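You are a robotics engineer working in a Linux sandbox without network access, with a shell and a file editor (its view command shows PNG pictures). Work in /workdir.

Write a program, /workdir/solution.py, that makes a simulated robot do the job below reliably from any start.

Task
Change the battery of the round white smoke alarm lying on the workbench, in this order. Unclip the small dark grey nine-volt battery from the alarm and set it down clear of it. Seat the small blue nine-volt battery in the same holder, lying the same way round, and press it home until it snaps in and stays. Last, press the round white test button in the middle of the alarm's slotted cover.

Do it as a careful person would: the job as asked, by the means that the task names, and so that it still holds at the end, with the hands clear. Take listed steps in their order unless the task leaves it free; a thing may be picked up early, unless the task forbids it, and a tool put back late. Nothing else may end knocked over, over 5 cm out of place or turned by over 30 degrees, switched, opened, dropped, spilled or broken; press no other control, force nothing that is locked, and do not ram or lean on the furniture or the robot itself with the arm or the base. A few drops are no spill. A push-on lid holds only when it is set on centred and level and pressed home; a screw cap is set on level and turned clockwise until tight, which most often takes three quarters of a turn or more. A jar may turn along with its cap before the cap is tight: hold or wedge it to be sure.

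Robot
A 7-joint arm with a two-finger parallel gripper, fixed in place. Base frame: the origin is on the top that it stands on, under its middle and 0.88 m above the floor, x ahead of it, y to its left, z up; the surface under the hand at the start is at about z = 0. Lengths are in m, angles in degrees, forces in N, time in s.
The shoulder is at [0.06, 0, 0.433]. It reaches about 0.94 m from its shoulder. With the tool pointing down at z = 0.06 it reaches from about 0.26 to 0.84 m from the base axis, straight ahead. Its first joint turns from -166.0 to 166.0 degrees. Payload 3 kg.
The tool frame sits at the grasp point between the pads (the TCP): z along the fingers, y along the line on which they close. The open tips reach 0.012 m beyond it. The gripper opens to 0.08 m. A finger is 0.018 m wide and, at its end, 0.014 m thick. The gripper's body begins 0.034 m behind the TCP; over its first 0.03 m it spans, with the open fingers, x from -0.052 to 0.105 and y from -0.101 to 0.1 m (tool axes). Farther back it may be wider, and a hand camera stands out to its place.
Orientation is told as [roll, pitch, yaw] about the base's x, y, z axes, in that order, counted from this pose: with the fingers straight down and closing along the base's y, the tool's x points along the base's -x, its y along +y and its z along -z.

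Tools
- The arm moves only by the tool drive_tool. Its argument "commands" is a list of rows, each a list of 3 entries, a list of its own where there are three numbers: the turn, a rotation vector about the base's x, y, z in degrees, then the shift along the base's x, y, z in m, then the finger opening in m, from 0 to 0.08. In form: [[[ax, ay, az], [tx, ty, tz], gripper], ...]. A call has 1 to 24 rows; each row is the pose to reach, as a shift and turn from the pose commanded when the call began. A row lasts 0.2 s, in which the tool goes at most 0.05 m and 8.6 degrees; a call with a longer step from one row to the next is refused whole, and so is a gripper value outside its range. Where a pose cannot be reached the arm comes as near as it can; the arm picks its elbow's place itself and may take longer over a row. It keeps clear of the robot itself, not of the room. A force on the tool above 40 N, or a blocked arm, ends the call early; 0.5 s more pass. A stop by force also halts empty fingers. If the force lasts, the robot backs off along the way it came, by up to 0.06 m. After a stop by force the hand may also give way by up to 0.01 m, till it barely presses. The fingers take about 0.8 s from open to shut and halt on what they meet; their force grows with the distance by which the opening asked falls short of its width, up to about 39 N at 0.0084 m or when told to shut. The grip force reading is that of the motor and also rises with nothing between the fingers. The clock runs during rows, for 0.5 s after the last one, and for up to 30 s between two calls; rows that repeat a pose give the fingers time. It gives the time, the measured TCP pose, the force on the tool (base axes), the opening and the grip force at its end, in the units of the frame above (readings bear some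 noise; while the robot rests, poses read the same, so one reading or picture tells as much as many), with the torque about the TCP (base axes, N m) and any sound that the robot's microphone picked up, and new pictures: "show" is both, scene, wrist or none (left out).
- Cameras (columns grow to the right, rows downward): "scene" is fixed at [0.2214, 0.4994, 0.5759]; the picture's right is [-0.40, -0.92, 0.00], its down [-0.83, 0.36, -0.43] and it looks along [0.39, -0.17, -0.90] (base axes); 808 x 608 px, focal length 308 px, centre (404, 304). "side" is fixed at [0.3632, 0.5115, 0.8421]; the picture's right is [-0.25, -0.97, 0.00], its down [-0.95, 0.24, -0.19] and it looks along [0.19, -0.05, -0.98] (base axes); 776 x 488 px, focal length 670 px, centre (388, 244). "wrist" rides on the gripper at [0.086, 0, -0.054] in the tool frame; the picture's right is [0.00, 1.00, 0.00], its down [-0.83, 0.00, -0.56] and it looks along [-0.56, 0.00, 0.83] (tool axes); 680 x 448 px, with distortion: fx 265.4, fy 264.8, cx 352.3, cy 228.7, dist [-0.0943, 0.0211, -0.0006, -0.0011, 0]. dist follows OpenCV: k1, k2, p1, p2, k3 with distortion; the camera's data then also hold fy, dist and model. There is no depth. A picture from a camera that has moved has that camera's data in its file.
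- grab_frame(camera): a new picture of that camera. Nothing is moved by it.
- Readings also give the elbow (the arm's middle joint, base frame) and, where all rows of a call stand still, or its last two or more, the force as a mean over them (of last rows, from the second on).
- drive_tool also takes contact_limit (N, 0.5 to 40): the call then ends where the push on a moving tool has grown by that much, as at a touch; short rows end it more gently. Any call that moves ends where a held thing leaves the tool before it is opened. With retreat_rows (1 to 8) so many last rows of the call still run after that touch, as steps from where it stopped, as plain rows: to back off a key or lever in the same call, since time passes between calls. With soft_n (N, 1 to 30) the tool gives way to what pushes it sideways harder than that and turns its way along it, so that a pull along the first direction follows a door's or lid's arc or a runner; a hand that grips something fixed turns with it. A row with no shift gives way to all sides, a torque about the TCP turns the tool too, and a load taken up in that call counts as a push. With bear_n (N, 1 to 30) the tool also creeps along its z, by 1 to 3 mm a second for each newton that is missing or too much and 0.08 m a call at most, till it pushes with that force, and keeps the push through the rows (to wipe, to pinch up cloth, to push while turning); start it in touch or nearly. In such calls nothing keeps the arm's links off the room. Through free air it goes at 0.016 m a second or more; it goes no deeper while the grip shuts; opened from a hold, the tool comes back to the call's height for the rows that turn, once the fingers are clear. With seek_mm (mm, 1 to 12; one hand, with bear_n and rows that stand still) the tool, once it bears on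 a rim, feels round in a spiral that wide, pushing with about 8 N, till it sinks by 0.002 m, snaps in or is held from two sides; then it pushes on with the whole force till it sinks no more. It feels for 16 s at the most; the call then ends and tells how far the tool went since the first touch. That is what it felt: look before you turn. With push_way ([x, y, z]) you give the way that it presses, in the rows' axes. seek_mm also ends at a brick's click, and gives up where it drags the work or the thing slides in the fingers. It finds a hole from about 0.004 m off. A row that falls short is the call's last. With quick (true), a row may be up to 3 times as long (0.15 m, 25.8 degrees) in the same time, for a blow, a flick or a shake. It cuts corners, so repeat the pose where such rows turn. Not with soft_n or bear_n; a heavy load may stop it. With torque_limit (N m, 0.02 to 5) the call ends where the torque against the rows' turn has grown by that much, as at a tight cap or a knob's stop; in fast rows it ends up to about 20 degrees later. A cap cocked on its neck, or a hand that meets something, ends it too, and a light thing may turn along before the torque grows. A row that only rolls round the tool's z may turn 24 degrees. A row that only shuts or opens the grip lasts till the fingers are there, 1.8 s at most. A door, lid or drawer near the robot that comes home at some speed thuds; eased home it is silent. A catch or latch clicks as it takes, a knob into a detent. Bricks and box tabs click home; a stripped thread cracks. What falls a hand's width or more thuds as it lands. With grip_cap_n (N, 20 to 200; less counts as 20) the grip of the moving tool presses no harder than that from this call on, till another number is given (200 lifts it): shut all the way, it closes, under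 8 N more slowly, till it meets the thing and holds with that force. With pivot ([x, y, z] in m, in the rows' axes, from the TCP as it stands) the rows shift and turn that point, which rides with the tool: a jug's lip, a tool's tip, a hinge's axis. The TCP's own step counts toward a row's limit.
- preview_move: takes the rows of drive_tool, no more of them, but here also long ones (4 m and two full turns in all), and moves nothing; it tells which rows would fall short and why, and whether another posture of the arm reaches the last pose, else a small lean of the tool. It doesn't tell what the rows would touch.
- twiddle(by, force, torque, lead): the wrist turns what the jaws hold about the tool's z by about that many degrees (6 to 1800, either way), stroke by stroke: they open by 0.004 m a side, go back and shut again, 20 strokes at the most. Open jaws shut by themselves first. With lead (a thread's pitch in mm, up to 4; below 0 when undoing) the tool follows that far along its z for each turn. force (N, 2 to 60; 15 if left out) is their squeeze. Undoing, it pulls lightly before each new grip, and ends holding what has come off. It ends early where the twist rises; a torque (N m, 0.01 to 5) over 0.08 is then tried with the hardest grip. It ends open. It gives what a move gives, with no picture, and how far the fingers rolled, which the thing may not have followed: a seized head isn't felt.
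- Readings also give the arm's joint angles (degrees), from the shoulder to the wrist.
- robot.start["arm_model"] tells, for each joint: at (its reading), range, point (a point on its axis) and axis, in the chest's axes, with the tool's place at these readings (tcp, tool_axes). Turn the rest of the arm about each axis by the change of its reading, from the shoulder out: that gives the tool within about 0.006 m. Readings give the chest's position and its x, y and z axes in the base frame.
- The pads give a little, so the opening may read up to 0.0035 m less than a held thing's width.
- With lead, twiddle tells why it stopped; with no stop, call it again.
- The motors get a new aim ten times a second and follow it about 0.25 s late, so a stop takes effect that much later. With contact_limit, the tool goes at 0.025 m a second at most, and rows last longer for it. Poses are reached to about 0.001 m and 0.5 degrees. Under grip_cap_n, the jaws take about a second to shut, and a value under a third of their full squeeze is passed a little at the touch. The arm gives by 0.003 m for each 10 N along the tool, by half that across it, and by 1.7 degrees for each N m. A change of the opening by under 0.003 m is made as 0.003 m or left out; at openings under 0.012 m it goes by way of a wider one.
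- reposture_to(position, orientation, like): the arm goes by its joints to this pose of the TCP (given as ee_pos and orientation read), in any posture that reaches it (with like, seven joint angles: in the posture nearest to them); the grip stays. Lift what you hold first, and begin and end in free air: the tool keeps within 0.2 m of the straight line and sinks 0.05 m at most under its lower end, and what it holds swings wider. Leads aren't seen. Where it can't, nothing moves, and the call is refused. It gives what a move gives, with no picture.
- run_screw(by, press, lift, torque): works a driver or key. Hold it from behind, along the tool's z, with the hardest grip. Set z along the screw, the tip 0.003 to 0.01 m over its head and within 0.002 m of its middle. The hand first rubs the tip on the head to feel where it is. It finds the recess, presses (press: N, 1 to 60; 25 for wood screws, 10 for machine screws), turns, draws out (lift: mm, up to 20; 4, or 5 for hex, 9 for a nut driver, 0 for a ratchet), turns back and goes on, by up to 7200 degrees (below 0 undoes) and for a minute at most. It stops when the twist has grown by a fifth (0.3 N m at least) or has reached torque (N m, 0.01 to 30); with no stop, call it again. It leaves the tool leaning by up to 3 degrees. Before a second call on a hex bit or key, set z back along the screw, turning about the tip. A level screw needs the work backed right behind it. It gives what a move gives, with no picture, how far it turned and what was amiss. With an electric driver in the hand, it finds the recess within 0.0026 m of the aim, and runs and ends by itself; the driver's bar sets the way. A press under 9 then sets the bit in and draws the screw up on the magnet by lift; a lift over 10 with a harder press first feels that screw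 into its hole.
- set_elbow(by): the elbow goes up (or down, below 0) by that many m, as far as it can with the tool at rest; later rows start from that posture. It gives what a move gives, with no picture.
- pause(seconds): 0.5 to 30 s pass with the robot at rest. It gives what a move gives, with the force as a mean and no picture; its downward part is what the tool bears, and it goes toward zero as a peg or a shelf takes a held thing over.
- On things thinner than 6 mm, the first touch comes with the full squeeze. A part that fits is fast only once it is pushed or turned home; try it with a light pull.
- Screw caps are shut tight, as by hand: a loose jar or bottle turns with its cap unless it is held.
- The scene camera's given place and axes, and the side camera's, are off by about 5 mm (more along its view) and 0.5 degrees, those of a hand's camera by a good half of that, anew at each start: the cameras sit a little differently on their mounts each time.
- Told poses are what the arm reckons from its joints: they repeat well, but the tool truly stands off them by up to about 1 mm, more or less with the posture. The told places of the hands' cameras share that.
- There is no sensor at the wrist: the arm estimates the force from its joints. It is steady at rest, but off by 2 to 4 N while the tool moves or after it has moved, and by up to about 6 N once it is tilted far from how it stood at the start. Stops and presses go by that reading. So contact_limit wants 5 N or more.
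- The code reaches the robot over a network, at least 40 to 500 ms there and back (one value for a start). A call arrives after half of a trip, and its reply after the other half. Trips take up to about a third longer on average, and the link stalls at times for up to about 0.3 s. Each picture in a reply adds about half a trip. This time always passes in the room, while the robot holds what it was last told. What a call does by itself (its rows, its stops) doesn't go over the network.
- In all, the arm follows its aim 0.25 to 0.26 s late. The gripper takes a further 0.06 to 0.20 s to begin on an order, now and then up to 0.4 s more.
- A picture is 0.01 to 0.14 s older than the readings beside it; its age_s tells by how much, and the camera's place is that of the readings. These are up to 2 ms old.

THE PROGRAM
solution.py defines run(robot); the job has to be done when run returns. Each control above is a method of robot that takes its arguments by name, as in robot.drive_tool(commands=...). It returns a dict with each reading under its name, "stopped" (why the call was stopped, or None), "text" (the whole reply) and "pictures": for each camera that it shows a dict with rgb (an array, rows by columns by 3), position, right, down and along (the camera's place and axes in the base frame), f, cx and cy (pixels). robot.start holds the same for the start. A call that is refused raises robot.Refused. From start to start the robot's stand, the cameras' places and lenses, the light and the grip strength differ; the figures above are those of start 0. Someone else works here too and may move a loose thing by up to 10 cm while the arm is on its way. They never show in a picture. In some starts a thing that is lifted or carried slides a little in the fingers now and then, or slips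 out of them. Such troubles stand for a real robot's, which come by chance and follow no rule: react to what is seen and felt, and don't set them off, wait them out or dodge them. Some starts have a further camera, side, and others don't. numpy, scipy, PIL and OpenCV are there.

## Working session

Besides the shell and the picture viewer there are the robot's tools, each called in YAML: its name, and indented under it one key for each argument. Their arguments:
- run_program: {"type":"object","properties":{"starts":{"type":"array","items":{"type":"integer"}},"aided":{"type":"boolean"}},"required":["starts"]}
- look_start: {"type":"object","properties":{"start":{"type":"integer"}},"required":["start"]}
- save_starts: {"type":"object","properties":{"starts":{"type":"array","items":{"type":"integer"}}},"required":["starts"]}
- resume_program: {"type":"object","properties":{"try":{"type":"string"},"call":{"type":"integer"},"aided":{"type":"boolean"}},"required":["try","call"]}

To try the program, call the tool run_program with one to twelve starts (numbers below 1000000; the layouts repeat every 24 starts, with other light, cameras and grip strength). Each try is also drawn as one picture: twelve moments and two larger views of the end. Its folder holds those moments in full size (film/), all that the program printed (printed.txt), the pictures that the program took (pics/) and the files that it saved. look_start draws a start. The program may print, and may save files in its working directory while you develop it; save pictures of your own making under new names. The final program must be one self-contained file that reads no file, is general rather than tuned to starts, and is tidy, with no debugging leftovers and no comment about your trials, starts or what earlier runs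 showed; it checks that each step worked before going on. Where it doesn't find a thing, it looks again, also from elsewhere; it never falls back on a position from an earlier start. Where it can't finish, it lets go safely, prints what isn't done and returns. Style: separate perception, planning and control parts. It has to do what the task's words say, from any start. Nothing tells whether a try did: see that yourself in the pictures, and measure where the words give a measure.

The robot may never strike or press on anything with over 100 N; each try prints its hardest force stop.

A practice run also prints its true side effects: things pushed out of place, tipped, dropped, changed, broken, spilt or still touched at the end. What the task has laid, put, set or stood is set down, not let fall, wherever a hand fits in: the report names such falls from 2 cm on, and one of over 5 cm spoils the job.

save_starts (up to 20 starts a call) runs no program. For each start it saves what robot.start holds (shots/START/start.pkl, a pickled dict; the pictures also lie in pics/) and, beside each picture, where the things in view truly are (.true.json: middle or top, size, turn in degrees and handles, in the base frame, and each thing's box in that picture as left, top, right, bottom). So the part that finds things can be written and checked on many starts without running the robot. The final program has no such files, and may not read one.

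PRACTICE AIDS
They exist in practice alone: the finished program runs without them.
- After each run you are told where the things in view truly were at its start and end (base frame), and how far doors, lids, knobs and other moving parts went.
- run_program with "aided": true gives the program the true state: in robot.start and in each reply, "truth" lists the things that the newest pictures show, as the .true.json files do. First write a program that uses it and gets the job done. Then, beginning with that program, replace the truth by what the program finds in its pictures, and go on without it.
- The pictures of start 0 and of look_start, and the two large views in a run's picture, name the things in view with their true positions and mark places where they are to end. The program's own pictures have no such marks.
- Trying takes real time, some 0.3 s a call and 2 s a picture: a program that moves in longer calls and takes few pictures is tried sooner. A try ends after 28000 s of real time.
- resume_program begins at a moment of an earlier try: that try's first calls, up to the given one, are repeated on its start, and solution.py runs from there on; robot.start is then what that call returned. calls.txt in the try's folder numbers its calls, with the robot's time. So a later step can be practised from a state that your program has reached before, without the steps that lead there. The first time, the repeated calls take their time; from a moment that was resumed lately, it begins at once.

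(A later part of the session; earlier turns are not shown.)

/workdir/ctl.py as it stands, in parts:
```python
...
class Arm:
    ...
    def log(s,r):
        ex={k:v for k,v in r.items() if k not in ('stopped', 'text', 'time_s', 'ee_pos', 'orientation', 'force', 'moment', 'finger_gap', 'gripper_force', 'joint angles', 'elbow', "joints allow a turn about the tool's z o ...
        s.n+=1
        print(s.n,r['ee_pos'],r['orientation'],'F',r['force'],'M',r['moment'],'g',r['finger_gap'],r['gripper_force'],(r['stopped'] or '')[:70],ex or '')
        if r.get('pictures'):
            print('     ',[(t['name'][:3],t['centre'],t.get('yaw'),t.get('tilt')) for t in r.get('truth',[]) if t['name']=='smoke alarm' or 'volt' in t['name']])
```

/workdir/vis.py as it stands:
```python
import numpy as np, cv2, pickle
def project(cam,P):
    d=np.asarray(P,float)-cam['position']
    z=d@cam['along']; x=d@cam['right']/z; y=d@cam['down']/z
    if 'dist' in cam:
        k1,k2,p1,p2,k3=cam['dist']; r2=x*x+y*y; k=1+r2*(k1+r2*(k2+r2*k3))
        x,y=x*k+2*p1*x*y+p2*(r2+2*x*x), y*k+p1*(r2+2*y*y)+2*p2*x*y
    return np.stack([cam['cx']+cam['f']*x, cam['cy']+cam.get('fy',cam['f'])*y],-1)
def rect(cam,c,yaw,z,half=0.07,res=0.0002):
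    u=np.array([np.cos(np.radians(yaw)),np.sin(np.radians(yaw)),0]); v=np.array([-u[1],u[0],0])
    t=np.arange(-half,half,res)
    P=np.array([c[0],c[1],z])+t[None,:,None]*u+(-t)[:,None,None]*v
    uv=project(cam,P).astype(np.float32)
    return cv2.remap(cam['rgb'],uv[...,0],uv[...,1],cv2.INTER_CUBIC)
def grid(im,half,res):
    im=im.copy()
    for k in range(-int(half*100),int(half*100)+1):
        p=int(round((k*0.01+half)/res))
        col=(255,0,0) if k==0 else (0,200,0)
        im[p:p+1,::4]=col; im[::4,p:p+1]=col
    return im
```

run_program:
  starts: [0,1,2,3]
  aided: true

```text
start 0: the program ran to its end; ended at 16 s after 9 calls; force stops 0; side effects: old battery is still touched; picture: runs/011_start0/film.png
truly, at the start (base frame, m): smoke alarm middle [0.537, 0.509, 0.017], turned -135.0 degrees; smoke alarm test key middle [0.519, 0.528, 0.036], slid to -0.0 (shut 0.0, open 0.002); old nine volt battery middle [0.556, 0.491, 0.031], turned -135.0 degrees; hanging cleat middle [0.453, 0.141, 0.019], turned -132.0 degrees; new nine volt battery middle [0.594, 0.622, 0.009], turned 135.0 degrees; cup hinge middle [0.629, 0.113, 0.01], turned -105.0 degrees
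truly, at the end (base frame, m): smoke alarm middle [0.536, 0.509, 0.017], turned -135.0 degrees; smoke alarm test key middle [0.518, 0.527, 0.036], slid to -0.0 (shut 0.0, open 0.002); old nine volt battery middle [0.555, 0.491, 0.039], turned -135.0 degrees; new nine volt battery middle [0.594, 0.622, 0.009], turned 135.0 degrees; outlet tester middle [0.834, 0.58, 0.011], turned -135.0 degrees; battery pack middle [0.788, 0.307, 0.031], turned -135.0 degrees; safety goggles middle [0.749, 0.75, 0.037], turned -115.0 degrees; hanging cleat middle [0.453, 0.141, 0.019], turned -132.0 degrees; cup hinge middle [0.629, 0.113, 0.01], turned -105.0 degrees
truly, parts that move: smoke alarm test key slides from 0 (shut) to 2 (open) mm: -0 at the start, -0 to -0 on the way, -0 at the end
touch 0.0343 0.1 F [-2.8, -1.0, -1.1] M 0.16 [0.537, 0.509, 0.017] 0 0.031 0   the force on the tool changed by as much a
shut 0.0345 0.1 F [-2.9, -0.9, -0.8] M 0.16 [0.536, 0.509, 0.017] 0 0.031 0  
push 0.0345 0.1 F [-3.9, -0.2, 6.4] M 0.23 [0.537, 0.509, 0.017] 0 0.031 0  
3 0.0347 -2.7 F [-2.1, -0.6, 6.3] M 0.08 [0.537, 0.51, 0.017] 0 0.031 2 pop 
up 0.0425 -2.8 F [-0.6, 1.1, -0.7] M 0.07 [0.536, 0.509, 0.017] 0 0.039 2

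start 1: the program ran to its end; ended at 14 s after 9 calls; force stops 0; side effects: old battery is still touched; picture: runs/011_start1/film.png
truly, at the start (base frame, m): smoke alarm middle [0.502, 0.544, 0.017], turned -135.0 degrees; smoke alarm test key middle [0.484, 0.563, 0.036], slid to -0.0 (shut 0.0, open 0.002); hanging cleat middle [0.417, 0.177, 0.019], turned -132.0 degrees; old nine volt battery middle [0.521, 0.526, 0.031], turned -135.0 degrees; cup hinge middle [0.593, 0.148, 0.01], turned -105.0 degrees; cordless drill chuck middle [0.484, -0.015, 0.19], turned to 0.0 degrees (shut 0.0, open 360.0); new nine volt battery middle [0.559, 0.657, 0.009], turned 135.0 degrees; cordless drill trigger middle [0.524, -0.033, 0.145], slid to -0.0 (shut 0.0, open 0.008); battery pack middle [0.752, 0.342, 0.031], turned -135.0 degrees
truly, at the end (base frame, m): smoke alarm middle [0.5, 0.544, 0.017], turned -135.0 degrees; smoke alarm test key middle [0.482, 0.562, 0.036], slid to -0.0 (shut 0.0, open 0.002); old nine volt battery middle [0.519, 0.525, 0.039], turned -135.0 degrees; new nine volt battery middle [0.559, 0.657, 0.009], turned 135.0 degrees; outlet tester middle [0.799, 0.615, 0.011], turned -135.0 degrees; battery pack middle [0.752, 0.342, 0.031], turned -135.0 degrees; safety goggles middle [0.714, 0.785, 0.037], turned -115.0 degrees; hanging cleat middle [0.417, 0.177, 0.019], turned -132.0 degrees; cup hinge middle [0.593, 0.148, 0.01], turned -105.0 degrees
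truly, parts that move: smoke alarm test key slides from 0 (shut) to 2 (open) mm: -0 at the start, -0 to -0 on the way, -0 at the end; cordless drill chuck turns from 0 (shut) to 360 (open) degrees: 0 at the start, 0 to 0 on the way, 0 at the end; cordless drill trigger slides from 0 (shut) to 8 (open) mm: -0 at the start, -0 to -0 on the way, -0 at the end
touch 0.035 -0.2 F [-0.7, 0.3, 0.6] M 0.02 [0.501, 0.544, 0.017] 0 0.031 0   the force on the tool changed by as much a
push 0.0349 -0.1 F [-1.2, -1.4, 7.2] M -0.04 [0.501, 0.544, 0.017] 0 0.031 0  
shut 0.0351 -0.1 F [-0.9, 1.1, 6.5] M 0.06 [0.501, 0.544, 0.017] 0 0.031 0  
3 0.0353 -2.6 F [-0.5, -2.5, 7.8] M -0.06 [0.502, 0.544, 0.017] 0 0.031 2 pop 
up 0.0431 -2.7 F [-1.3, 0.8, -1.4] M 0.14 [0.5, 0.544, 0.017] 0 0.039 2

start 2: the program ran to its end; ended at 15 s after 9 calls; force stops 0; side effects: old battery is still touched; picture: runs/011_start2/film.png
truly, at the start (base frame, m): smoke alarm middle [0.467, 0.509, 0.017], turned -135.0 degrees; smoke alarm test key middle [0.448, 0.527, 0.036], slid to -0.0 (shut 0.0, open 0.002); hanging cleat middle [0.382, 0.141, 0.019], turned -132.0 degrees; old nine volt battery middle [0.485, 0.491, 0.031], turned -135.0 degrees; cup hinge middle [0.558, 0.113, 0.01], turned -105.0 degrees; cordless drill chuck middle [0.449, -0.05, 0.19], turned to 0.0 degrees (shut 0.0, open 360.0); battery pack middle [0.717, 0.307, 0.031], turned -135.0 degrees; cordless drill middle [0.529, -0.087, 0.141], turned 155.0 degrees; new nine volt battery middle [0.524, 0.622, 0.009], turned 135.0 degrees; battery pack middle [0.518, -0.082, 0.031], turned 155.0 degrees
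truly, at the end (base frame, m): smoke alarm middle [0.466, 0.509, 0.017], turned -135.0 degrees; smoke alarm test key middle [0.448, 0.527, 0.036], slid to -0.0 (shut 0.0, open 0.002); old nine volt battery middle [0.484, 0.491, 0.039], turned -135.0 degrees; new nine volt battery middle [0.524, 0.622, 0.009], turned 135.0 degrees; outlet tester middle [0.764, 0.58, 0.011], turned -135.0 degrees; battery pack middle [0.717, 0.307, 0.031], turned -135.0 degrees; safety goggles middle [0.679, 0.75, 0.037], turned -115.0 degrees; hanging cleat middle [0.382, 0.141, 0.019], turned -132.0 degrees; cup hinge middle [0.558, 0.113, 0.01], turned -105.0 degrees
truly, parts that move: smoke alarm test key slides from 0 (shut) to 2 (open) mm: -0 at the start, -0 to -0 on the way, -0 at the end; cordless drill chuck turns from 0 (shut) to 360 (open) degrees: 0 at the start, 0 to 0 on the way, 0 at the end
touch 0.0359 -7.8 F [0.8, 0.8, 3.2] M 0.03 [0.466, 0.509, 0.017] 0 0.031 0   the force on the tool changed by as much a
push 0.0357 -7.7 F [1.0, -0.3, 10.3] M -0.08 [0.467, 0.51, 0.017] 0 0.031 0  
shut 0.0357 -7.7 F [0.1, 0.8, 9.4] M 0.12 [0.467, 0.51, 0.017] 0 0.031 0  
3 0.0359 -10.6 F [2.7, -0.3, 10.8] M -0.30 [0.467, 0.51, 0.017] 0 0.031 3 pop 
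up 0.0434 -10.8 F [1.2, 0.1, 0.0] M -0.08 [0.466, 0.509, 0.017] 0 0.039 3

start 3: the program ran to its end; ended at 16 s after 10 calls; force stops 0; side effects: old battery is still touched; picture: runs/011_start3/film.png
truly, at the start (base frame, m): smoke alarm middle [0.537, 0.509, 0.017], turned -135.0 degrees; smoke alarm test key middle [0.519, 0.527, 0.036], slid to -0.0 (shut 0.0, open 0.002); hanging cleat middle [0.453, 0.141, 0.019], turned -132.0 degrees; cordless drill chuck middle [0.519, -0.05, 0.19], turned to 0.0 degrees (shut 0.0, open 360.0); cordless drill trigger middle [0.56, -0.069, 0.145], slid to -0.0 (shut 0.0, open 0.008); cordless drill direction switch middle [0.586, -0.074, 0.226], slid to -0.0 (shut 0.0, open 0.013); cup hinge middle [0.629, 0.113, 0.01], turned -105.0 degrees; old nine volt battery middle [0.556, 0.491, 0.031], turned -135.0 degrees; cordless drill middle [0.599, -0.087, 0.141], turned 155.0 degrees; battery pack middle [0.589, -0.082, 0.031], turned 155.0 degrees
truly, at the end (base frame, m): smoke alarm middle [0.536, 0.51, 0.017], turned -135.0 degrees; smoke alarm test key middle [0.518, 0.528, 0.036], slid to -0.0 (shut 0.0, open 0.002); old nine volt battery middle [0.555, 0.491, 0.041], turned -135.0 degrees; new nine volt battery middle [0.594, 0.622, 0.009], turned 135.0 degrees; outlet tester middle [0.834, 0.58, 0.011], turned -135.0 degrees; battery pack middle [0.788, 0.307, 0.031], turned -135.0 degrees; safety goggles middle [0.75, 0.75, 0.037], turned -115.0 degrees; hanging cleat middle [0.453, 0.141, 0.019], turned -132.0 degrees; cup hinge middle [0.629, 0.113, 0.01], turned -105.0 degrees
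truly, parts that move: smoke alarm test key slides from 0 (shut) to 2 (open) mm: -0 at the start, -0 to -0 on the way, -0 at the end; cordless drill chuck turns from 0 (shut) to 360 (open) degrees: 0 at the start, 0 to 0 on the way, 0 at the end; cordless drill trigger slides from 0 (shut) to 8 (open) mm: -0 at the start, -0 to -0 on the way, -0 at the end; cordless drill direction switch slides from 0 (shut) to 13 (open) mm: -0 at the start, -0 to -0 on the way, -0 at the end
touch 0.0344 -7.9 F [-0.1, 0.0, 0.7] M 0.01 [0.537, 0.509, 0.017] 0 0.031 0   the force on the tool changed by as much a
shut 0.0345 -7.9 F [-0.2, 0.0, 0.2] M 0.01 [0.537, 0.509, 0.017] 0 0.031 0  
push 0.0345 -7.9 F [-0.9, -1.1, 4.0] M -0.02 [0.537, 0.509, 0.017] 0 0.031 0  
3 0.0348 -10.3 F [0.8, -0.5, 2.3] M -0.43 [0.537, 0.51, 0.017] 0 0.031 0  
6 0.0357 -14.0 F [1.2, -1.0, 3.5] M -0.18 [0.537, 0.51, 0.017] 0 0.032 4 pop 
up 0.0449 -14.1 F [-0.1, -0.3, -0.8] M -0.15 [0.536, 0.51, 0.017] 0 0.041 4
```

```bash
cd /workdir; python3 -c "
from vis import *
L=lambda f:pickle.load(open(f,'rb'))['pictures']['wrist']
a=grid(rect(L('runs/007_start0/c6.pkl'),[0.594,0.622],135,0.017,0.03,0.0001),0.03,0.0001)
b=grid(rect(L('runs/007_start0/c4.pkl'),[0.594,0.622],135,0.017,0.03,0.0001),0.03,0.0001)
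c=cv2.resize(L('runs/008_start0/c9.pkl')['rgb'][100:448,160:540],(600,600*348//380),interpolation=cv2.INTER_CUBIC)
d=cv2.resize(L('runs/008_start0/d4.pkl')['rgb'][40:388,160:540],(600,600*348//380),interpolation=cv2.INTER_CUBIC)
cv2.imwrite('v/a.png',np.vstack([np.hstack([a,b]),np.hstack([c,d])])[...,::-1])
import glob
print({(tuple(p['dist']),p['f'],p['cx'],p['cy']) for p in [L(f) for f in glob.glob('shots/*/start.pkl')]})
print({ (c,'dist' in p) for f in glob.glob('shots/*/start.pkl') for c,p in pickle.load(open(f,'rb'))['pictures'].items()})
"
```

```text
{((np.float64(-0.0943), np.float64(0.0211), np.float64(-0.0006), np.float64(-0.0011), np.float64(0.0)), 265.4, 352.3, 228.7)}
{('scene', False), ('side', False), ('wrist', True)}
```

View /workdir/v/a.png

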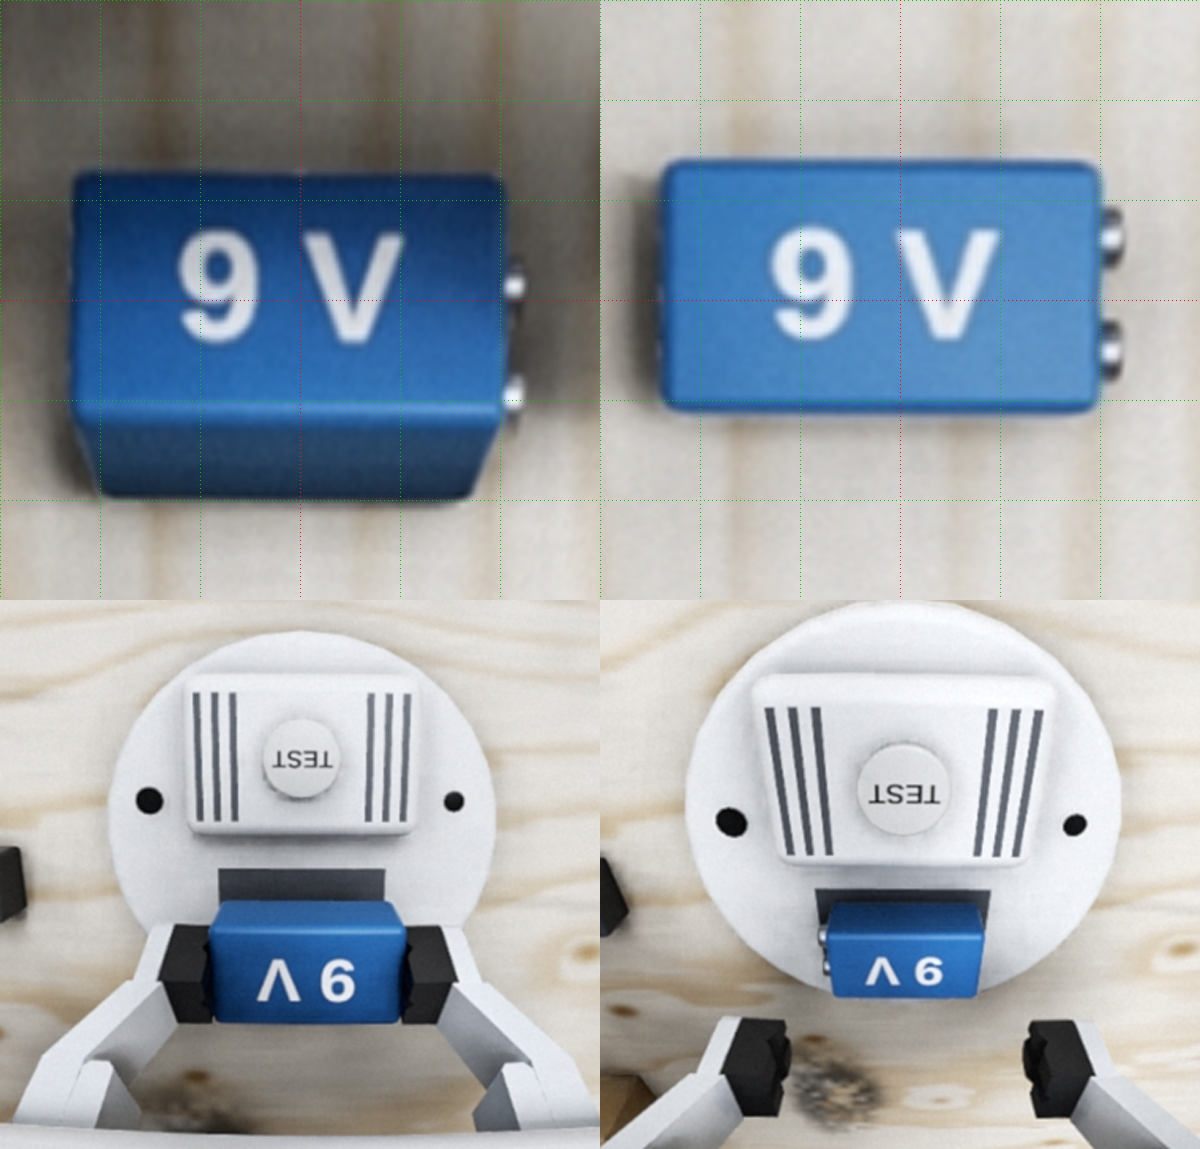

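```bash
mkdir -p /workdir/src; cd /workdir; cat > src/1_geometry.py <<'E'
"""Change the nine-volt battery of a smoke alarm and press its test button.

The alarm lies loose and is lighter than its clip is strong, so the old battery is levered
out: the fingertips bear on the alarm's plate and the hand rocks over their edge. The new one
is laid on the holder, checked by camera, and pressed home with the shut fingers.

Lengths are in m, angles in degrees, forces in N.
"""
import itertools
from dataclasses import dataclass

import cv2
import numpy as np
from scipy import ndimage
from scipy.optimize import least_squares
from scipy.spatial.transform import Rotation


# ======================================================================================
# Geometry
# ======================================================================================

class Pose:
    """A rigid frame, given by its origin and by its axes as the columns of a matrix."""

    def __init__(self, position=(0.0, 0.0, 0.0), axes=np.eye(3)):
        self.position = np.array(position, float)
        self.axes = np.array(axes, float)

    @classmethod
    def of(cls, position=(0.0, 0.0, 0.0), yaw=0.0, pitch=0.0, roll=0.0):
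        return cls(position, Rotation.from_euler("xyz", [roll, pitch, yaw], degrees=True).as_matrix())

    def __matmul__(self, other):
        return Pose(self.apply(other.position), self.axes @ other.axes)

    def inverse(self):
        return Pose(-self.position @ self.axes, self.axes.T)

    def apply(self, points):
        return np.asarray(points, float) @ self.axes.T + self.position

    def shifted(self, shift):
        return Pose(self.position + shift, self.axes)

    def raised(self, height):
        return self.shifted([0.0, 0.0, height])

    def at_height(self, z):
        return self.raised(z - self.position[2])

    def nudged(self, step):
        """The frame after a shift step[:3] and a turn step[3:], both in its own axes."""
        return self @ Pose(step[:3], Rotation.from_rotvec(step[3:], degrees=True).as_matrix())

    @property
    def angles(self):
        """Roll, pitch and yaw."""
        (xx, _, _), (yx, _, _), (zx, zy, zz) = self.axes
        return np.degrees([np.arctan2(zy, zz), np.arctan2(-zx, np.hypot(zy, zz)), np.arctan2(yx, xx)])

    @property
    def yaw(self):
        return self.angles[2]

    @property
    def tilt(self):
        return np.degrees(np.arccos(np.clip(self.axes[2, 2], -1.0, 1.0)))


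@dataclass
class Box:
    pose: Pose
    half: np.ndarray

    def hides(self, eye, points, margin):
        """Which points lie behind the box, grown by a margin, as seen from the eye."""
        local = self.pose.inverse()
        start = local.apply(eye)
        rays = local.apply(points) - start + 1e-12
        near, far = (-self.half - margin - start) / rays, (self.half + margin - start) / rays
        enter = np.minimum(near, far).max(axis=-1)
        leave = np.maximum(near, far).min(axis=-1)
        return (enter < leave) & (enter < 1.0) & (leave > 0.0)


def wrap(angle):
    return (angle + 180.0) % 360.0 - 180.0


def unit(vectors):
    return vectors / (np.linalg.norm(vectors, axis=-1, keepdims=True) + 1e-12)


def heading(angle):
    return np.array([np.cos(np.radians(angle)), np.sin(np.radians(angle)), 0.0])


def bearing(point):
    return np.degrees(np.arctan2(point[1], point[0]))


def level_distance(a, b):
    return np.linalg.norm((np.asarray(a) - np.asarray(b))[..., :2], axis=-1)


def corners(half):
    return np.array(list(itertools.product((-1, 1), repeat=3))) * half


def rectangle(x, y, half_x, half_y, z):
    return np.array([[x + i * half_x, y + j * half_y, z] for i, j in ((-1, -1), (1, -1), (1, 1), (-1, 1))])


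def circle(x, y, radius, z, count=24):
    return np.array([[x, y, z] + radius * heading(a) for a in np.arange(count) * 360.0 / count])


# The hand's frame sits at the grasp point: y along the closing line, z up along the fingers,
# the camera on the side of -x.
TIP_REACH = 0.012
FINGER_HALF_WIDTH = 0.009
FINGER_THICKNESS = 0.014
HAND_CAMERA = np.array([-0.086, 0.0, 0.054])

# A battery's frame sits in its middle: x toward the terminals, z out of the printed face.
BATTERY_HALF = np.array([0.0225, 0.013, 0.0085])
BATTERY_ROUNDING = 0.002

# The alarm's frame sits on the bench under its middle: x along the holder, y from cover to holder.
ALARM_RADIUS = 0.064
PLATE_TOP = 0.023
COVER_TOP = 0.034
BUTTON_TOP = 0.038
HOLDER_Y = 0.026
COVER_Y = -0.026
COVER = Box(Pose([0.0, COVER_Y, (PLATE_TOP + COVER_TOP) / 2]),
            np.array([0.036, 0.024, (COVER_TOP - PLATE_TOP) / 2]))
SEAT = Pose([0.0, HOLDER_Y, PLATE_TOP + BATTERY_HALF[2]])
BUTTON = np.array([0.0, COVER_Y, BUTTON_TOP])


def finger_boxes(hand, gap):
    """Each finger as its tip and the arm that flares out from it to the hand's body."""
    boxes = []
    for side in (-1, 1):
        tip = Pose([0.0, side * (gap + FINGER_THICKNESS) / 2, -0.002])
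        arm = Pose.of([0.0, side * (gap / 2 + 0.022), 0.021], roll=-side * 32.0)
        boxes.append(Box(hand @ tip, np.array([FINGER_HALF_WIDTH, FINGER_THICKNESS / 2, 0.010])))
        boxes.append(Box(hand @ arm, np.array([0.011, 0.008, 0.020])))
    return boxes


E
cat > src/2_perception.py <<'E'
# ======================================================================================
# Perception
# ======================================================================================

DARK, LIGHT = 0.2, 1.0
PAD = rectangle(0.0, HOLDER_Y, 0.0265, 0.0155, PLATE_TOP)
SLOTS = [rectangle(side * x, COVER_Y, 0.001, 0.018, COVER_TOP)
         for side in (-1, 1) for x in (0.0195, 0.0245, 0.0295)]
DOTS = [circle(0.047, -0.012, 0.004, PLATE_TOP, 10), circle(-0.047, -0.012, 0.003, PLATE_TOP, 10)]


def label_strokes():
    """The print "9 V" on a battery's top, as four-sided pieces whose long sides are its edges."""
    loop = [[-7.25, 2.1] + 2.85 * heading(a)[:2] for a in range(0, 361, 30)]
    tail = [[-4.2, 1.0], [-4.3, -1.5], [-5.2, -3.6], [-7.2, -4.5], [-8.9, -4.0], [-9.9, -2.8]]
    pieces = []
    for line in (loop, tail, [[2.6, 5.7], [6.7, -5.3]], [[10.8, 5.7], [6.9, -5.3]]):
        points = np.column_stack([np.array(line) / 1000.0, np.full(len(line), BATTERY_HALF[2])])
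        side = 0.00115 * unit(np.cross([0.0, 0.0, 1.0], np.gradient(points, axis=0)))
        pieces += [np.array([a - s, b - t, b + t, a + s])
                   for a, b, s, t in zip(points, points[1:], side, side[1:])]
    return pieces


LABEL = label_strokes()


def battery_faces(labelled=True):
    """A battery as convex patches with their shades, in the order in which they are painted."""
    return [(corners(BATTERY_HALF - 0.0004), DARK)] + [(piece, LIGHT) for piece in LABEL if labelled]


def alarm_faces(loaded):
    faces = [(PAD, DARK)] + [(dot, DARK) for dot in DOTS]
    if loaded:
        faces.append((SEAT.apply(corners(BATTERY_HALF)), DARK))
        faces.append((SEAT.apply(rectangle(0.0, 0.0, 0.011, 0.005, BATTERY_HALF[2])), 0.5))
    return faces + [(slot, DARK) for slot in SLOTS]


@dataclass
class Edges:
    """Points on an object's edges, each with the edge's direction and the way to its light side."""
    points: np.ndarray
    along: np.ndarray
    lighter: np.ndarray

    @classmethod
    def of_line(cls, a, b, lighter, spacing):
        count = max(1, round(np.linalg.norm(b - a) / spacing))
        points = a + np.outer((np.arange(count) + 0.5) / count, b - a)
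        return cls(points, np.tile(unit(b - a), (count, 1)), np.tile(unit(lighter), (count, 1)))

    @classmethod
    def of_patches(cls, patches, shade, spacing, sides=(0, 1, 2, 3)):
        """The borders of level, anticlockwise four-sided patches of the given shade."""
        up = [0.0, 0.0, 1.0 if shade == DARK else -1.0]
        ends = [(patch[i], patch[(i + 1) % 4]) for patch in patches for i in sides]
        return cls.join([cls.of_line(a, b, np.cross(b - a, up), spacing) for a, b in ends])

    @classmethod
    def join(cls, parts):
        return cls(*(np.concatenate([getattr(part, name) for part in parts])
                     for name in ("points", "along", "lighter")))

    def select(self, keep):
        return Edges(self.points[keep], self.along[keep], self.lighter[keep])


ALARM_EDGES = Edges.join([Edges.of_patches(SLOTS, DARK, 0.005, (1, 3)),
                          Edges.of_patches(SLOTS + SLOTS + SLOTS, DARK, 0.005, (0, 2)),
                          Edges.of_patches([PAD], DARK, 0.0025)])
LABEL_EDGES = Edges.of_patches(LABEL, LIGHT, 0.002, (0, 2))


def battery_outline(eye):
    """The outline of a battery's rounded box as seen from a point in the battery's frame."""
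    core, parts = BATTERY_HALF - BATTERY_ROUNDING, []
    for axis, first, second in itertools.product(range(3), (-1, 1), (-1, 1)):
        i, j = (axis + 1) % 3, (axis + 2) % 3
        if (first * eye[i] > BATTERY_HALF[i]) == (second * eye[j] > BATTERY_HALF[j]):
            continue
        middle, reach = np.zeros(3), np.eye(3)[axis] * core[axis]
        middle[i], middle[j] = first * core[i], second * core[j]
        outward = unit(np.cross(reach, middle - eye))
        outward *= np.sign(outward @ middle)
        middle += BATTERY_ROUNDING * outward
        parts.append(Edges.of_line(middle - reach, middle + reach, outward, 0.0015))
    return Edges.join(parts)


class View:
    """One picture with its camera; for the hand's camera also with the fingers that are in it."""

    def __init__(self, picture, hand=None, gap=None, mount=np.zeros(6)):
        self.rgb = picture["rgb"].astype(np.float32)
        self.told = Pose(picture["position"], np.column_stack([picture[k] for k in ("right", "down", "along")]))
        self.camera = self.told.nudged(mount)
        self.focal = np.array([picture["f"], picture.get("fy", picture["f"])])
        self.centre = np.array([picture["cx"], picture["cy"]])
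        self.distortion = picture.get("dist", np.zeros(5))
        self.hand = hand
        self.fingers = [] if hand is None else finger_boxes(hand, gap)
        self.rows_in_use = self.rgb.shape[0] * (1.0 if hand is None else 0.92)
        self.red = self.rgb[..., 0].copy()
        self.unblue = self.rgb[..., 0] - self.rgb[..., 2]

    @property
    def eye(self):
        return self.camera.position

    def project(self, points, camera=None):
        local = (camera or self.camera).inverse().apply(points)
        depth = np.maximum(local[..., 2], 1e-3)
        x, y = np.clip(local[..., 0] / depth, -3.0, 3.0), np.clip(local[..., 1] / depth, -3.0, 3.0)
        k1, k2, p1, p2, k3 = self.distortion
        r2 = x * x + y * y
        radial = 1.0 + r2 * (k1 + r2 * (k2 + r2 * k3))
        bent = [x * radial + 2 * p1 * x * y + p2 * (r2 + 2 * x * x),
                y * radial + 2 * p2 * x * y + p1 * (r2 + 2 * y * y)]
        return np.stack(bent, axis=-1) * self.focal + self.centre

    def shows(self, points, obstacles=(), margin=0.0015):
        u, v = np.moveaxis(self.project(points), -1, 0)
        shown = (u > 2) & (u < self.rgb.shape[1] - 3) & (v > 2) & (v < self.rows_in_use - 3)
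        for box in [*self.fingers, *obstacles]:
            shown &= ~box.hides(self.eye, points, margin)
        return shown

    def sample(self, image, points):
        pixels = self.project(points).astype(np.float32)
        return cv2.remap(image, pixels[..., 0], pixels[..., 1], cv2.INTER_LINEAR, borderMode=cv2.BORDER_REPLICATE)

    def pixel_size(self, point):
        return np.linalg.norm(point - self.eye) / self.focal[0]

    def onto_plane(self, points, z):
        """Where the lines of sight through the points meet the level plane at z."""
        rays = points - self.eye
        return self.eye + rays * ((z - self.eye[2]) / rays[..., 2:])


def plane_grid(frame, half, step):
    """Points of a square raster in a frame's xy plane: columns along x, rows along y."""
    count = int(round(half / step))
    ticks = np.arange(-count, count + 1) * step
    x, y = np.meshgrid(ticks, ticks)
    return frame.apply(np.stack([x, y, np.zeros_like(x)], axis=-1))


def level_picture(view, grid, step):
    """The red channel on a raster, divided by the light ground so that soft shadows drop out."""
    image, shown = view.sample(view.red, grid), view.shows(grid, margin=0.003)
    if not shown.any():
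        return np.ones_like(image)
    image[~shown] = np.median(image[shown])
    width = int(0.05 / step) | 1
    ground = cv2.morphologyEx(cv2.GaussianBlur(image, (0, 0), 1.5), cv2.MORPH_CLOSE, np.ones((width, width), np.uint8))
    flat = image / (cv2.GaussianBlur(ground, (0, 0), width / 8) + 10.0)
    flat[~shown] = np.percentile(flat[shown], 60)
    return flat


def dark_spots(view, z, count):
    """Battery-sized dark spots on a light ground, anywhere that the arm could get to."""
    step = 0.003
    grid = plane_grid(Pose([0.0, 0.0, z]), 1.05, step)
    darkness = 1.0 - level_picture(view, grid, step)
    strength = cv2.GaussianBlur(darkness, (0, 0), 0.009 / step) - cv2.GaussianBlur(darkness, (0, 0), 0.028 / step)
    distance = np.linalg.norm(grid[..., :2], axis=-1)
    peaks = (strength == ndimage.maximum_filter(strength, 11)) & (strength > 0.1) & (distance > 0.2) & (distance < 1.03)
    return grid[peaks][np.argsort(-strength[peaks])[:count]]


def paint(polygons, size):
    """A template from convex polygons in raster coordinates."""
    canvas = np.full((3 * size, 3 * size), LIGHT, np.float32)
    for polygon, shade in polygons:
        hull = cv2.convexHull(np.round(16 * (3 * polygon + 1)).astype(np.int32))
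        cv2.fillConvexPoly(canvas, hull, shade, shift=4)
    return cv2.resize(canvas, (size, size), interpolation=cv2.INTER_AREA)


def match_faces(view, faces, guess, radius, slack, yaws):
    """Slide a model, drawn at each yaw, over the picture near a guess; give the best score and pose."""
    everything = np.concatenate([points for points, _ in faces])
    z = guess.position[2] + everything[:, 2].mean()
    middle = np.array([*guess.position[:2], z])
    step = max(radius / 45, 0.6 * view.pixel_size(middle))
    image = level_picture(view, plane_grid(Pose(middle), radius + slack, step), step)
    size = 2 * int(round(radius / step)) + 1
    splits = np.cumsum([len(points) for points, _ in faces])[:-1]
    best = (-1.0, guess)
    for yaw in yaws:
        pose = Pose(guess.position, Pose.of(yaw=yaw - guess.yaw).axes @ guess.axes)
        drawn = (view.onto_plane(pose.apply(everything), z) - middle)[:, :2] / step + size // 2
        template = paint(zip(np.split(drawn, splits), (shade for _, shade in faces)), size)
        template = cv2.GaussianBlur(template, (0, 0), max(0.6, 0.8 * view.pixel_size(middle) / step))
        scores = cv2.matchTemplate(image, template, cv2.TM_CCOEFF_NORMED)
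        _, score, _, place = cv2.minMaxLoc(scores)
        if score > best[0]:
            best = (score, pose.shifted([*((np.array(place) - len(scores) // 2) * step), 0.0]))
    return best


@dataclass
class EdgeMatch:
    """Model points, the pixels at which their edges were found, and the edges' normals there."""
    points: np.ndarray
    pixels: np.ndarray
    normals: np.ndarray
    sought: int

    def errors(self, view, pose, camera=None):
        return np.sum((view.project(pose.apply(self.points), camera) - self.pixels) * self.normals, axis=1)


def match_edges(view, image, edges, pose, obstacles, reach):
    """Seek each visible model edge in the image, up to a reach in pixels across it."""
    edges = edges.select(view.shows(pose.apply(edges.points), obstacles))
    if not len(edges.points):
        return EdgeMatch(np.zeros((0, 3)), np.zeros((0, 2)), np.zeros((0, 2)), 0)
    pixels, ahead, aside = (view.project(pose.apply(edges.points + 1e-4 * way))
                            for way in (0.0, edges.along, edges.lighter))
    tangents = unit(ahead - pixels)
    normals = tangents[:, ::-1] * [1.0, -1.0]
    normals *= np.sign(np.sum(normals * (aside - pixels), axis=1, keepdims=True))
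    offsets = np.arange(-reach - 1.5, reach + 1.6, 0.25)
    profiles = 0.0
    for slide in (-1.0, 0.0, 1.0):
        spots = ((pixels + slide * tangents)[:, None] + offsets[:, None] * normals[:, None]).astype(np.float32)
        profiles += cv2.remap(image, spots[..., 0], spots[..., 1], cv2.INTER_LINEAR) / 3.0
    slopes = 4.0 * ndimage.gaussian_filter1d(profiles, 2.5, axis=1, order=1, mode="nearest")
    is_peak = (slopes >= np.roll(slopes, 1, axis=1)) & (slopes > np.roll(slopes, -1, axis=1)) & (abs(offsets) <= reach)
    merit = np.where(is_peak, slopes, 0.0) * np.exp(-0.5 * (offsets / reach) ** 2)
    rows, peak = np.arange(len(merit)), np.clip(merit.argmax(axis=1), 1, len(offsets) - 2)
    before, top, after = (slopes[rows, peak + i] for i in (-1, 0, 1))
    found = offsets[peak] + 0.125 * (after - before) / np.maximum(2 * top - before - after, 1e-6)
    good = merit[rows, peak] > max(3.0, 0.15 * np.percentile(top, 75))
    return EdgeMatch(edges.points[good], (pixels + found[:, None] * normals)[good], normals[good], len(good))


@dataclass
class Sighting:
    pose: Pose
    support: float
    view: View
    match: EdgeMatch


LYING = np.array([0.02, 0.02, 0.0, 0.0, 0.0, 30.0])
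LOOSE = np.array([0.02, 0.02, 0.02, 30.0, 30.0, 30.0])
GRIPPED = np.array([0.001, 0.02, 0.02, 30.0, 1.0, 1.0])


def fit_edges(view, image, stages, guess, freedom, obstacles=()):
    """Refine a pose in stages, each a function that gives edges for an eye point, and a reach in m.

    The freedom tells how far the pose may stray from the guess in and about its own axes.
    """
    pose, amounts = guess, np.zeros(6)
    for edges_for, reach in stages:
        pixels = max(1.5, reach / view.pixel_size(pose.position))
        match = match_edges(view, image, edges_for(pose.inverse().apply(view.eye)), pose, obstacles, pixels)
        if len(match.points) < 25:
            return Sighting(pose, 0.0, view, match)
        amounts = least_squares(lambda a: np.concatenate([match.errors(view, guess.nudged(a * freedom)), a]),
                                amounts, loss="cauchy", f_scale=max(0.7, pixels / 4), max_nfev=15).x
        pose = guess.nudged(amounts * freedom)
    return Sighting(pose, np.sum(abs(match.errors(view, pose)) < 1.2) / match.sought, view, match)


def spot_alarm(view):
    """The best match of the alarm anywhere in a picture: its score and rough pose."""
    best = (-1.0, None)
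    for spot in dark_spots(view, SEAT.position[2], 14):
        for loaded in (True, False):
            best = max(best, match_alarm(view, loaded, Pose([*spot[:2], 0.0]), 0.04, range(0, 360, 12)), key=first)
    return best


def match_alarm(view, loaded, guess, slack, yaws):
    return match_faces(view, alarm_faces(loaded), guess, ALARM_RADIUS, slack, yaws)


def first(pair):
    return pair[0]


def fit_alarm(view, guess, obstacles=()):
    """The alarm's exact pose from the edges of its slots and its holder, or None."""
    shown = [*obstacles, Box(guess @ COVER.pose.raised(-0.002), COVER.half - [0.001, 0.001, 0.0])]
    stages = [(lambda eye: ALARM_EDGES, reach) for reach in (0.0025, 0.0015, 0.001)]
    sighting = fit_edges(view, view.red, stages, guess, LYING, shown)
    return sighting if sighting.support > 0.6 else None
E
cat src/1_geometry.py src/2_perception.py > per.py
cat > t1.py <<'E'
from per import *
import pickle,json,glob,time,sys
def hand(r): return Pose.of(r['ee_pos'],*r['orientation'][::-1])
for s in range(24):
    d=pickle.load(open(f'shots/{s}/start.pkl','rb'))
    th={}
    for f in glob.glob(f'shots/{s}/pics/*.true.json'):
        for t in json.load(open(f))['things']: th[t['name']]=t
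    c=np.array(th['smoke alarm']['centre']); out=[]
    t=time.time()
    for n,p in d['pictures'].items():
        v=View(p,hand(d),d['finger_gap']) if n=='wrist' else View(p)
        sc,pose=spot_alarm(v)
        out.append('%s %.2f '%(n,sc)+('' if pose is None else '%4.0fmm %4.0f'%(level_distance(pose.position,c)*1000,wrap(pose.yaw+135))))
    print(s,' | '.join(out),'%.1fs'%(time.time()-t))
E
python3 t1.py
```

```text
0 scene 0.83  143mm  -93 | wrist 0.82  127mm  -93 | side 0.81  148mm  -93 3.5s
1 scene 0.86 1366mm  -69 | wrist 0.88 1075mm   39 | side 0.81  150mm  -93 3.3s
2 scene 0.84    7mm    3 | wrist 0.83  121mm  -93 | side 0.80  150mm  -93 3.6s
3 scene 0.85   55mm -177 | wrist 0.83  276mm -177 | side 0.79  149mm  -93 3.5s
4 scene 0.81  799mm  -33 | wrist 0.89    3mm    3 | side 0.83  141mm  -93 3.7s
5 scene 0.84  144mm  -93 | wrist 0.89   51mm -177 | side 0.81  151mm  -93 3.3s
6 scene 0.87    6mm    3 | wrist 0.88    4mm    3 | side 0.82  149mm  -93 3.2s
7 scene 0.83   10mm    3 | wrist 0.90   52mm -177 | side 0.81    9mm    3 3.2s
8 scene 0.87 1330mm  -57 | wrist 0.81  114mm  -81 | side 0.78  146mm  -93 3.0s
9 scene 0.85    5mm    3 | wrist 0.76  102mm   15 | side 0.80  148mm  -93 3.2s
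10 scene 0.74 1234mm   99 | wrist 0.80  244mm   99 | side 0.82  141mm  -93 3.2s
11 scene 0.83  660mm  -81 | wrist 0.84  126mm  -93 | side 0.82  150mm  -93 3.1s
12 scene 0.85    8mm    3 | wrist 0.72  907mm  -45 | side 0.81  150mm  -93 3.0s
13 scene 0.77  937mm   63 | wrist 0.90   45mm -177 | side 0.83  143mm  -93 2.9s
14 scene 0.85  140mm  -93 | wrist 0.84  134mm  -93 | side 0.79  147mm  -93 3.0s
15 scene 0.84   54mm -177 | wrist 0.84  120mm  -81 | side 0.82  146mm  -93 2.9s
16 scene 0.83   40mm -177 | wrist 0.86   51mm -177 | side 0.81    4mm    3 3.1s
17 scene 0.76  689mm  -57 | wrist 0.73  843mm   15 | side 0.81  154mm  -93 3.1s
18 scene 0.85    5mm    3 | wrist 0.69  924mm -129 | side 0.79  149mm  -93 3.2s
19 scene 0.86  800mm  -81 | wrist 0.84  128mm  -93 | side 0.81  142mm  -93 3.1s
20 scene 0.87 1352mm  -69 | wrist 0.75  235mm   87 | side 0.81  146mm  -93 3.0s
21 scene 0.83   64mm -177 | wrist 0.88   46mm -177 | side 0.82  144mm  -93 3.2s
22 scene 0.84    6mm    3 | wrist 0.83  124mm  -93 | side 0.79  148mm  -93 3.2s
23 scene 0.82 1485mm   39 | wrist 0.90   46mm -177 | side 0.82    4mm    3 2.9s
```

```bash
cd /workdir; python3 - <<'E'
s=open('src/2_perception.py').read()
s=s.replace('''def match_faces(view, faces, guess, radius, slack, yaws):
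    """Slide a model, drawn at each yaw, over the picture near a guess; give the best score and pose."""
''','''def fine_marks(image, step, shade):
    """Only the thin marks of a shade: dark slots and dots on light, or light print on dark."""
    width, operation = (0.016, cv2.MORPH_BLACKHAT) if shade == DARK else (0.007, cv2.MORPH_TOPHAT)
    size = max(3, int(width / step) | 1)
    marks = cv2.morphologyEx(image, operation, np.ones((size, size), np.uint8))
    if shade == DARK:
        marks = marks * (image + marks > 0.7)
    return cv2.GaussianBlur(marks, (0, 0), 0.07 * width / step)


def match_faces(view, faces, guess, radius, slack, yaws, marks=None):
    """Slide a model, drawn at each yaw, over the picture near a guess; give the best score and pose.

    With marks (a shade), the model's thin marks count as much as its broad shape.
    """
''')
s=s.replace('''    size = 2 * int(round(radius / step)) + 1
''','''    details = None if marks is None else fine_marks(image, step, marks)
    size = 2 * int(round(radius / step)) + 1
''')
s=s.replace('''        _, score, _, place''','''        if marks is not None:
            scores = (scores + cv2.matchTemplate(details, fine_marks(template, step, marks), cv2.TM_CCOEFF_NORMED)) / 2
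        _, score, _, place''')
s=s.replace("guess, ALARM_RADIUS, slack, yaws)","guess, ALARM_RADIUS, slack, yaws, DARK)")
open('src/2_perception.py','w').write(s)
E
cat src/1_geometry.py src/2_perception.py > per.py; python3 t1.py
```

```text
0 scene 0.52  431mm -153 | wrist 0.56    1mm    3 | side 0.48    8mm    3 6.1s
1 scene 0.54 1358mm  -57 | wrist 0.56  986mm  135 | side 0.45  396mm  135 5.4s
2 scene 0.58    6mm    3 | wrist 0.52  877mm  159 | side 0.50    0mm    3 5.6s
3 scene 0.62  945mm  147 | wrist 0.53  156mm   87 | side 0.48  597mm  111 5.9s
4 scene 0.53  816mm   -9 | wrist 0.58    3mm    3 | side 0.57  520mm  -21 6.0s
5 scene 0.54  838mm  147 | wrist 0.61    1mm    3 | side 0.56  489mm  -21 5.8s
6 scene 0.62    6mm    3 | wrist 0.62    2mm    3 | side 0.48  339mm   51 6.0s
7 scene 0.55   10mm    3 | wrist 0.62    4mm    3 | side 0.60    9mm    3 6.3s
8 scene 0.56 1563mm  135 | wrist 0.53  991mm  171 | side 0.59    3mm    3 5.7s
9 scene 0.56    5mm    3 | wrist 0.52  292mm  -69 | side 0.46    3mm    3 5.9s
10 scene 0.53 1220mm -177 | wrist 0.52  292mm  -81 | side 0.44  142mm  -93 6.0s
11 scene 0.62 1003mm  147 | wrist 0.55  291mm  -81 | side 0.44  151mm  -93 6.2s
12 scene 0.54    8mm    3 | wrist 0.51  266mm  -69 | side 0.49  455mm  -81 5.8s
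13 scene 0.50 1351mm   99 | wrist 0.60   10mm    3 | side 0.51    6mm    3 5.6s
14 scene 0.59    2mm    3 | wrist 0.58    6mm    3 | side 0.50  416mm  123 6.0s
15 scene 0.57 1391mm  -45 | wrist 0.52  280mm  -81 | side 0.49    3mm    3 6.0s
16 scene 0.60   14mm    3 | wrist 0.52    7mm    3 | side 0.56    4mm    3 5.5s
17 scene 0.59 1136mm   -9 | wrist 0.49  816mm  -57 | side 0.45   10mm    3 5.2s
18 scene 0.56    7mm    3 | wrist 0.48  935mm -117 | side 0.48    0mm    3 5.4s
19 scene 0.56  798mm   75 | wrist 0.54  291mm  -81 | side 0.50    5mm    3 5.4s
20 scene 0.63 1617mm  147 | wrist 0.52  790mm  147 | side 0.52  540mm  -81 5.7s
21 scene 0.58   13mm    3 | wrist 0.59    8mm    3 | side 0.45  533mm   -9 6.0s
22 scene 0.56    7mm    3 | wrist 0.52  841mm  159 | side 0.50  567mm  111 5.7s
23 scene 0.53 1598mm  159 | wrist 0.61    6mm    3 | side 0.58    4mm    3 5.1s
```

```bash
cd /workdir; cat > t2.py <<'E'
from per import *
import per
import pickle,json,glob,time,sys
rows=[]
for s,n in ((0,'scene'),(0,'side'),(3,'scene'),(10,'scene'),(20,'scene'),(17,'side')):
    d=pickle.load(open(f'shots/{s}/start.pkl','rb'))
    c=[t for t in json.load(open(f'shots/{s}/pics/000_side.true.json'))['things'] if t['name']=='smoke alarm'][0]['centre']
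    v=View(d['pictures'][n]); mid=np.array([c[0],c[1],0.03]); step=max(0.064/45,0.6*v.pixel_size(mid))
    g=plane_grid(Pose(mid),0.09,step); im=level_picture(v,g,step)
    pose=Pose.of([c[0],c[1],0],-135)
    T=paint([((v.onto_plane(pose.apply(p),0.03)-mid)[:,:2]/step+len(im)//2,sh) for p,sh in alarm_faces(True)],len(im))
    T=cv2.GaussianBlur(T,(0,0),max(0.6,0.8*v.pixel_size(mid)/step))
    f=lambda a:cv2.resize(np.clip(a,0,255).astype(np.uint8),(250,250),interpolation=cv2.INTER_CUBIC)
    G=lambda a:np.dstack([f(a)]*3)
    rgb=v.sample(v.rgb,g); ch=(rgb[...,0]-rgb[...,2])/(rgb[...,0]+rgb[...,2]+20)
    rows.append(np.vstack([f(rgb)[...,::-1],G(fine_marks(im,step,DARK)*800),G(fine_marks(T,step,DARK)*800),G(128+ch*1500)]))
cv2.imwrite('v/a.png',np.hstack(rows))
E
python3 t2.py
```

```text
(no output)
```

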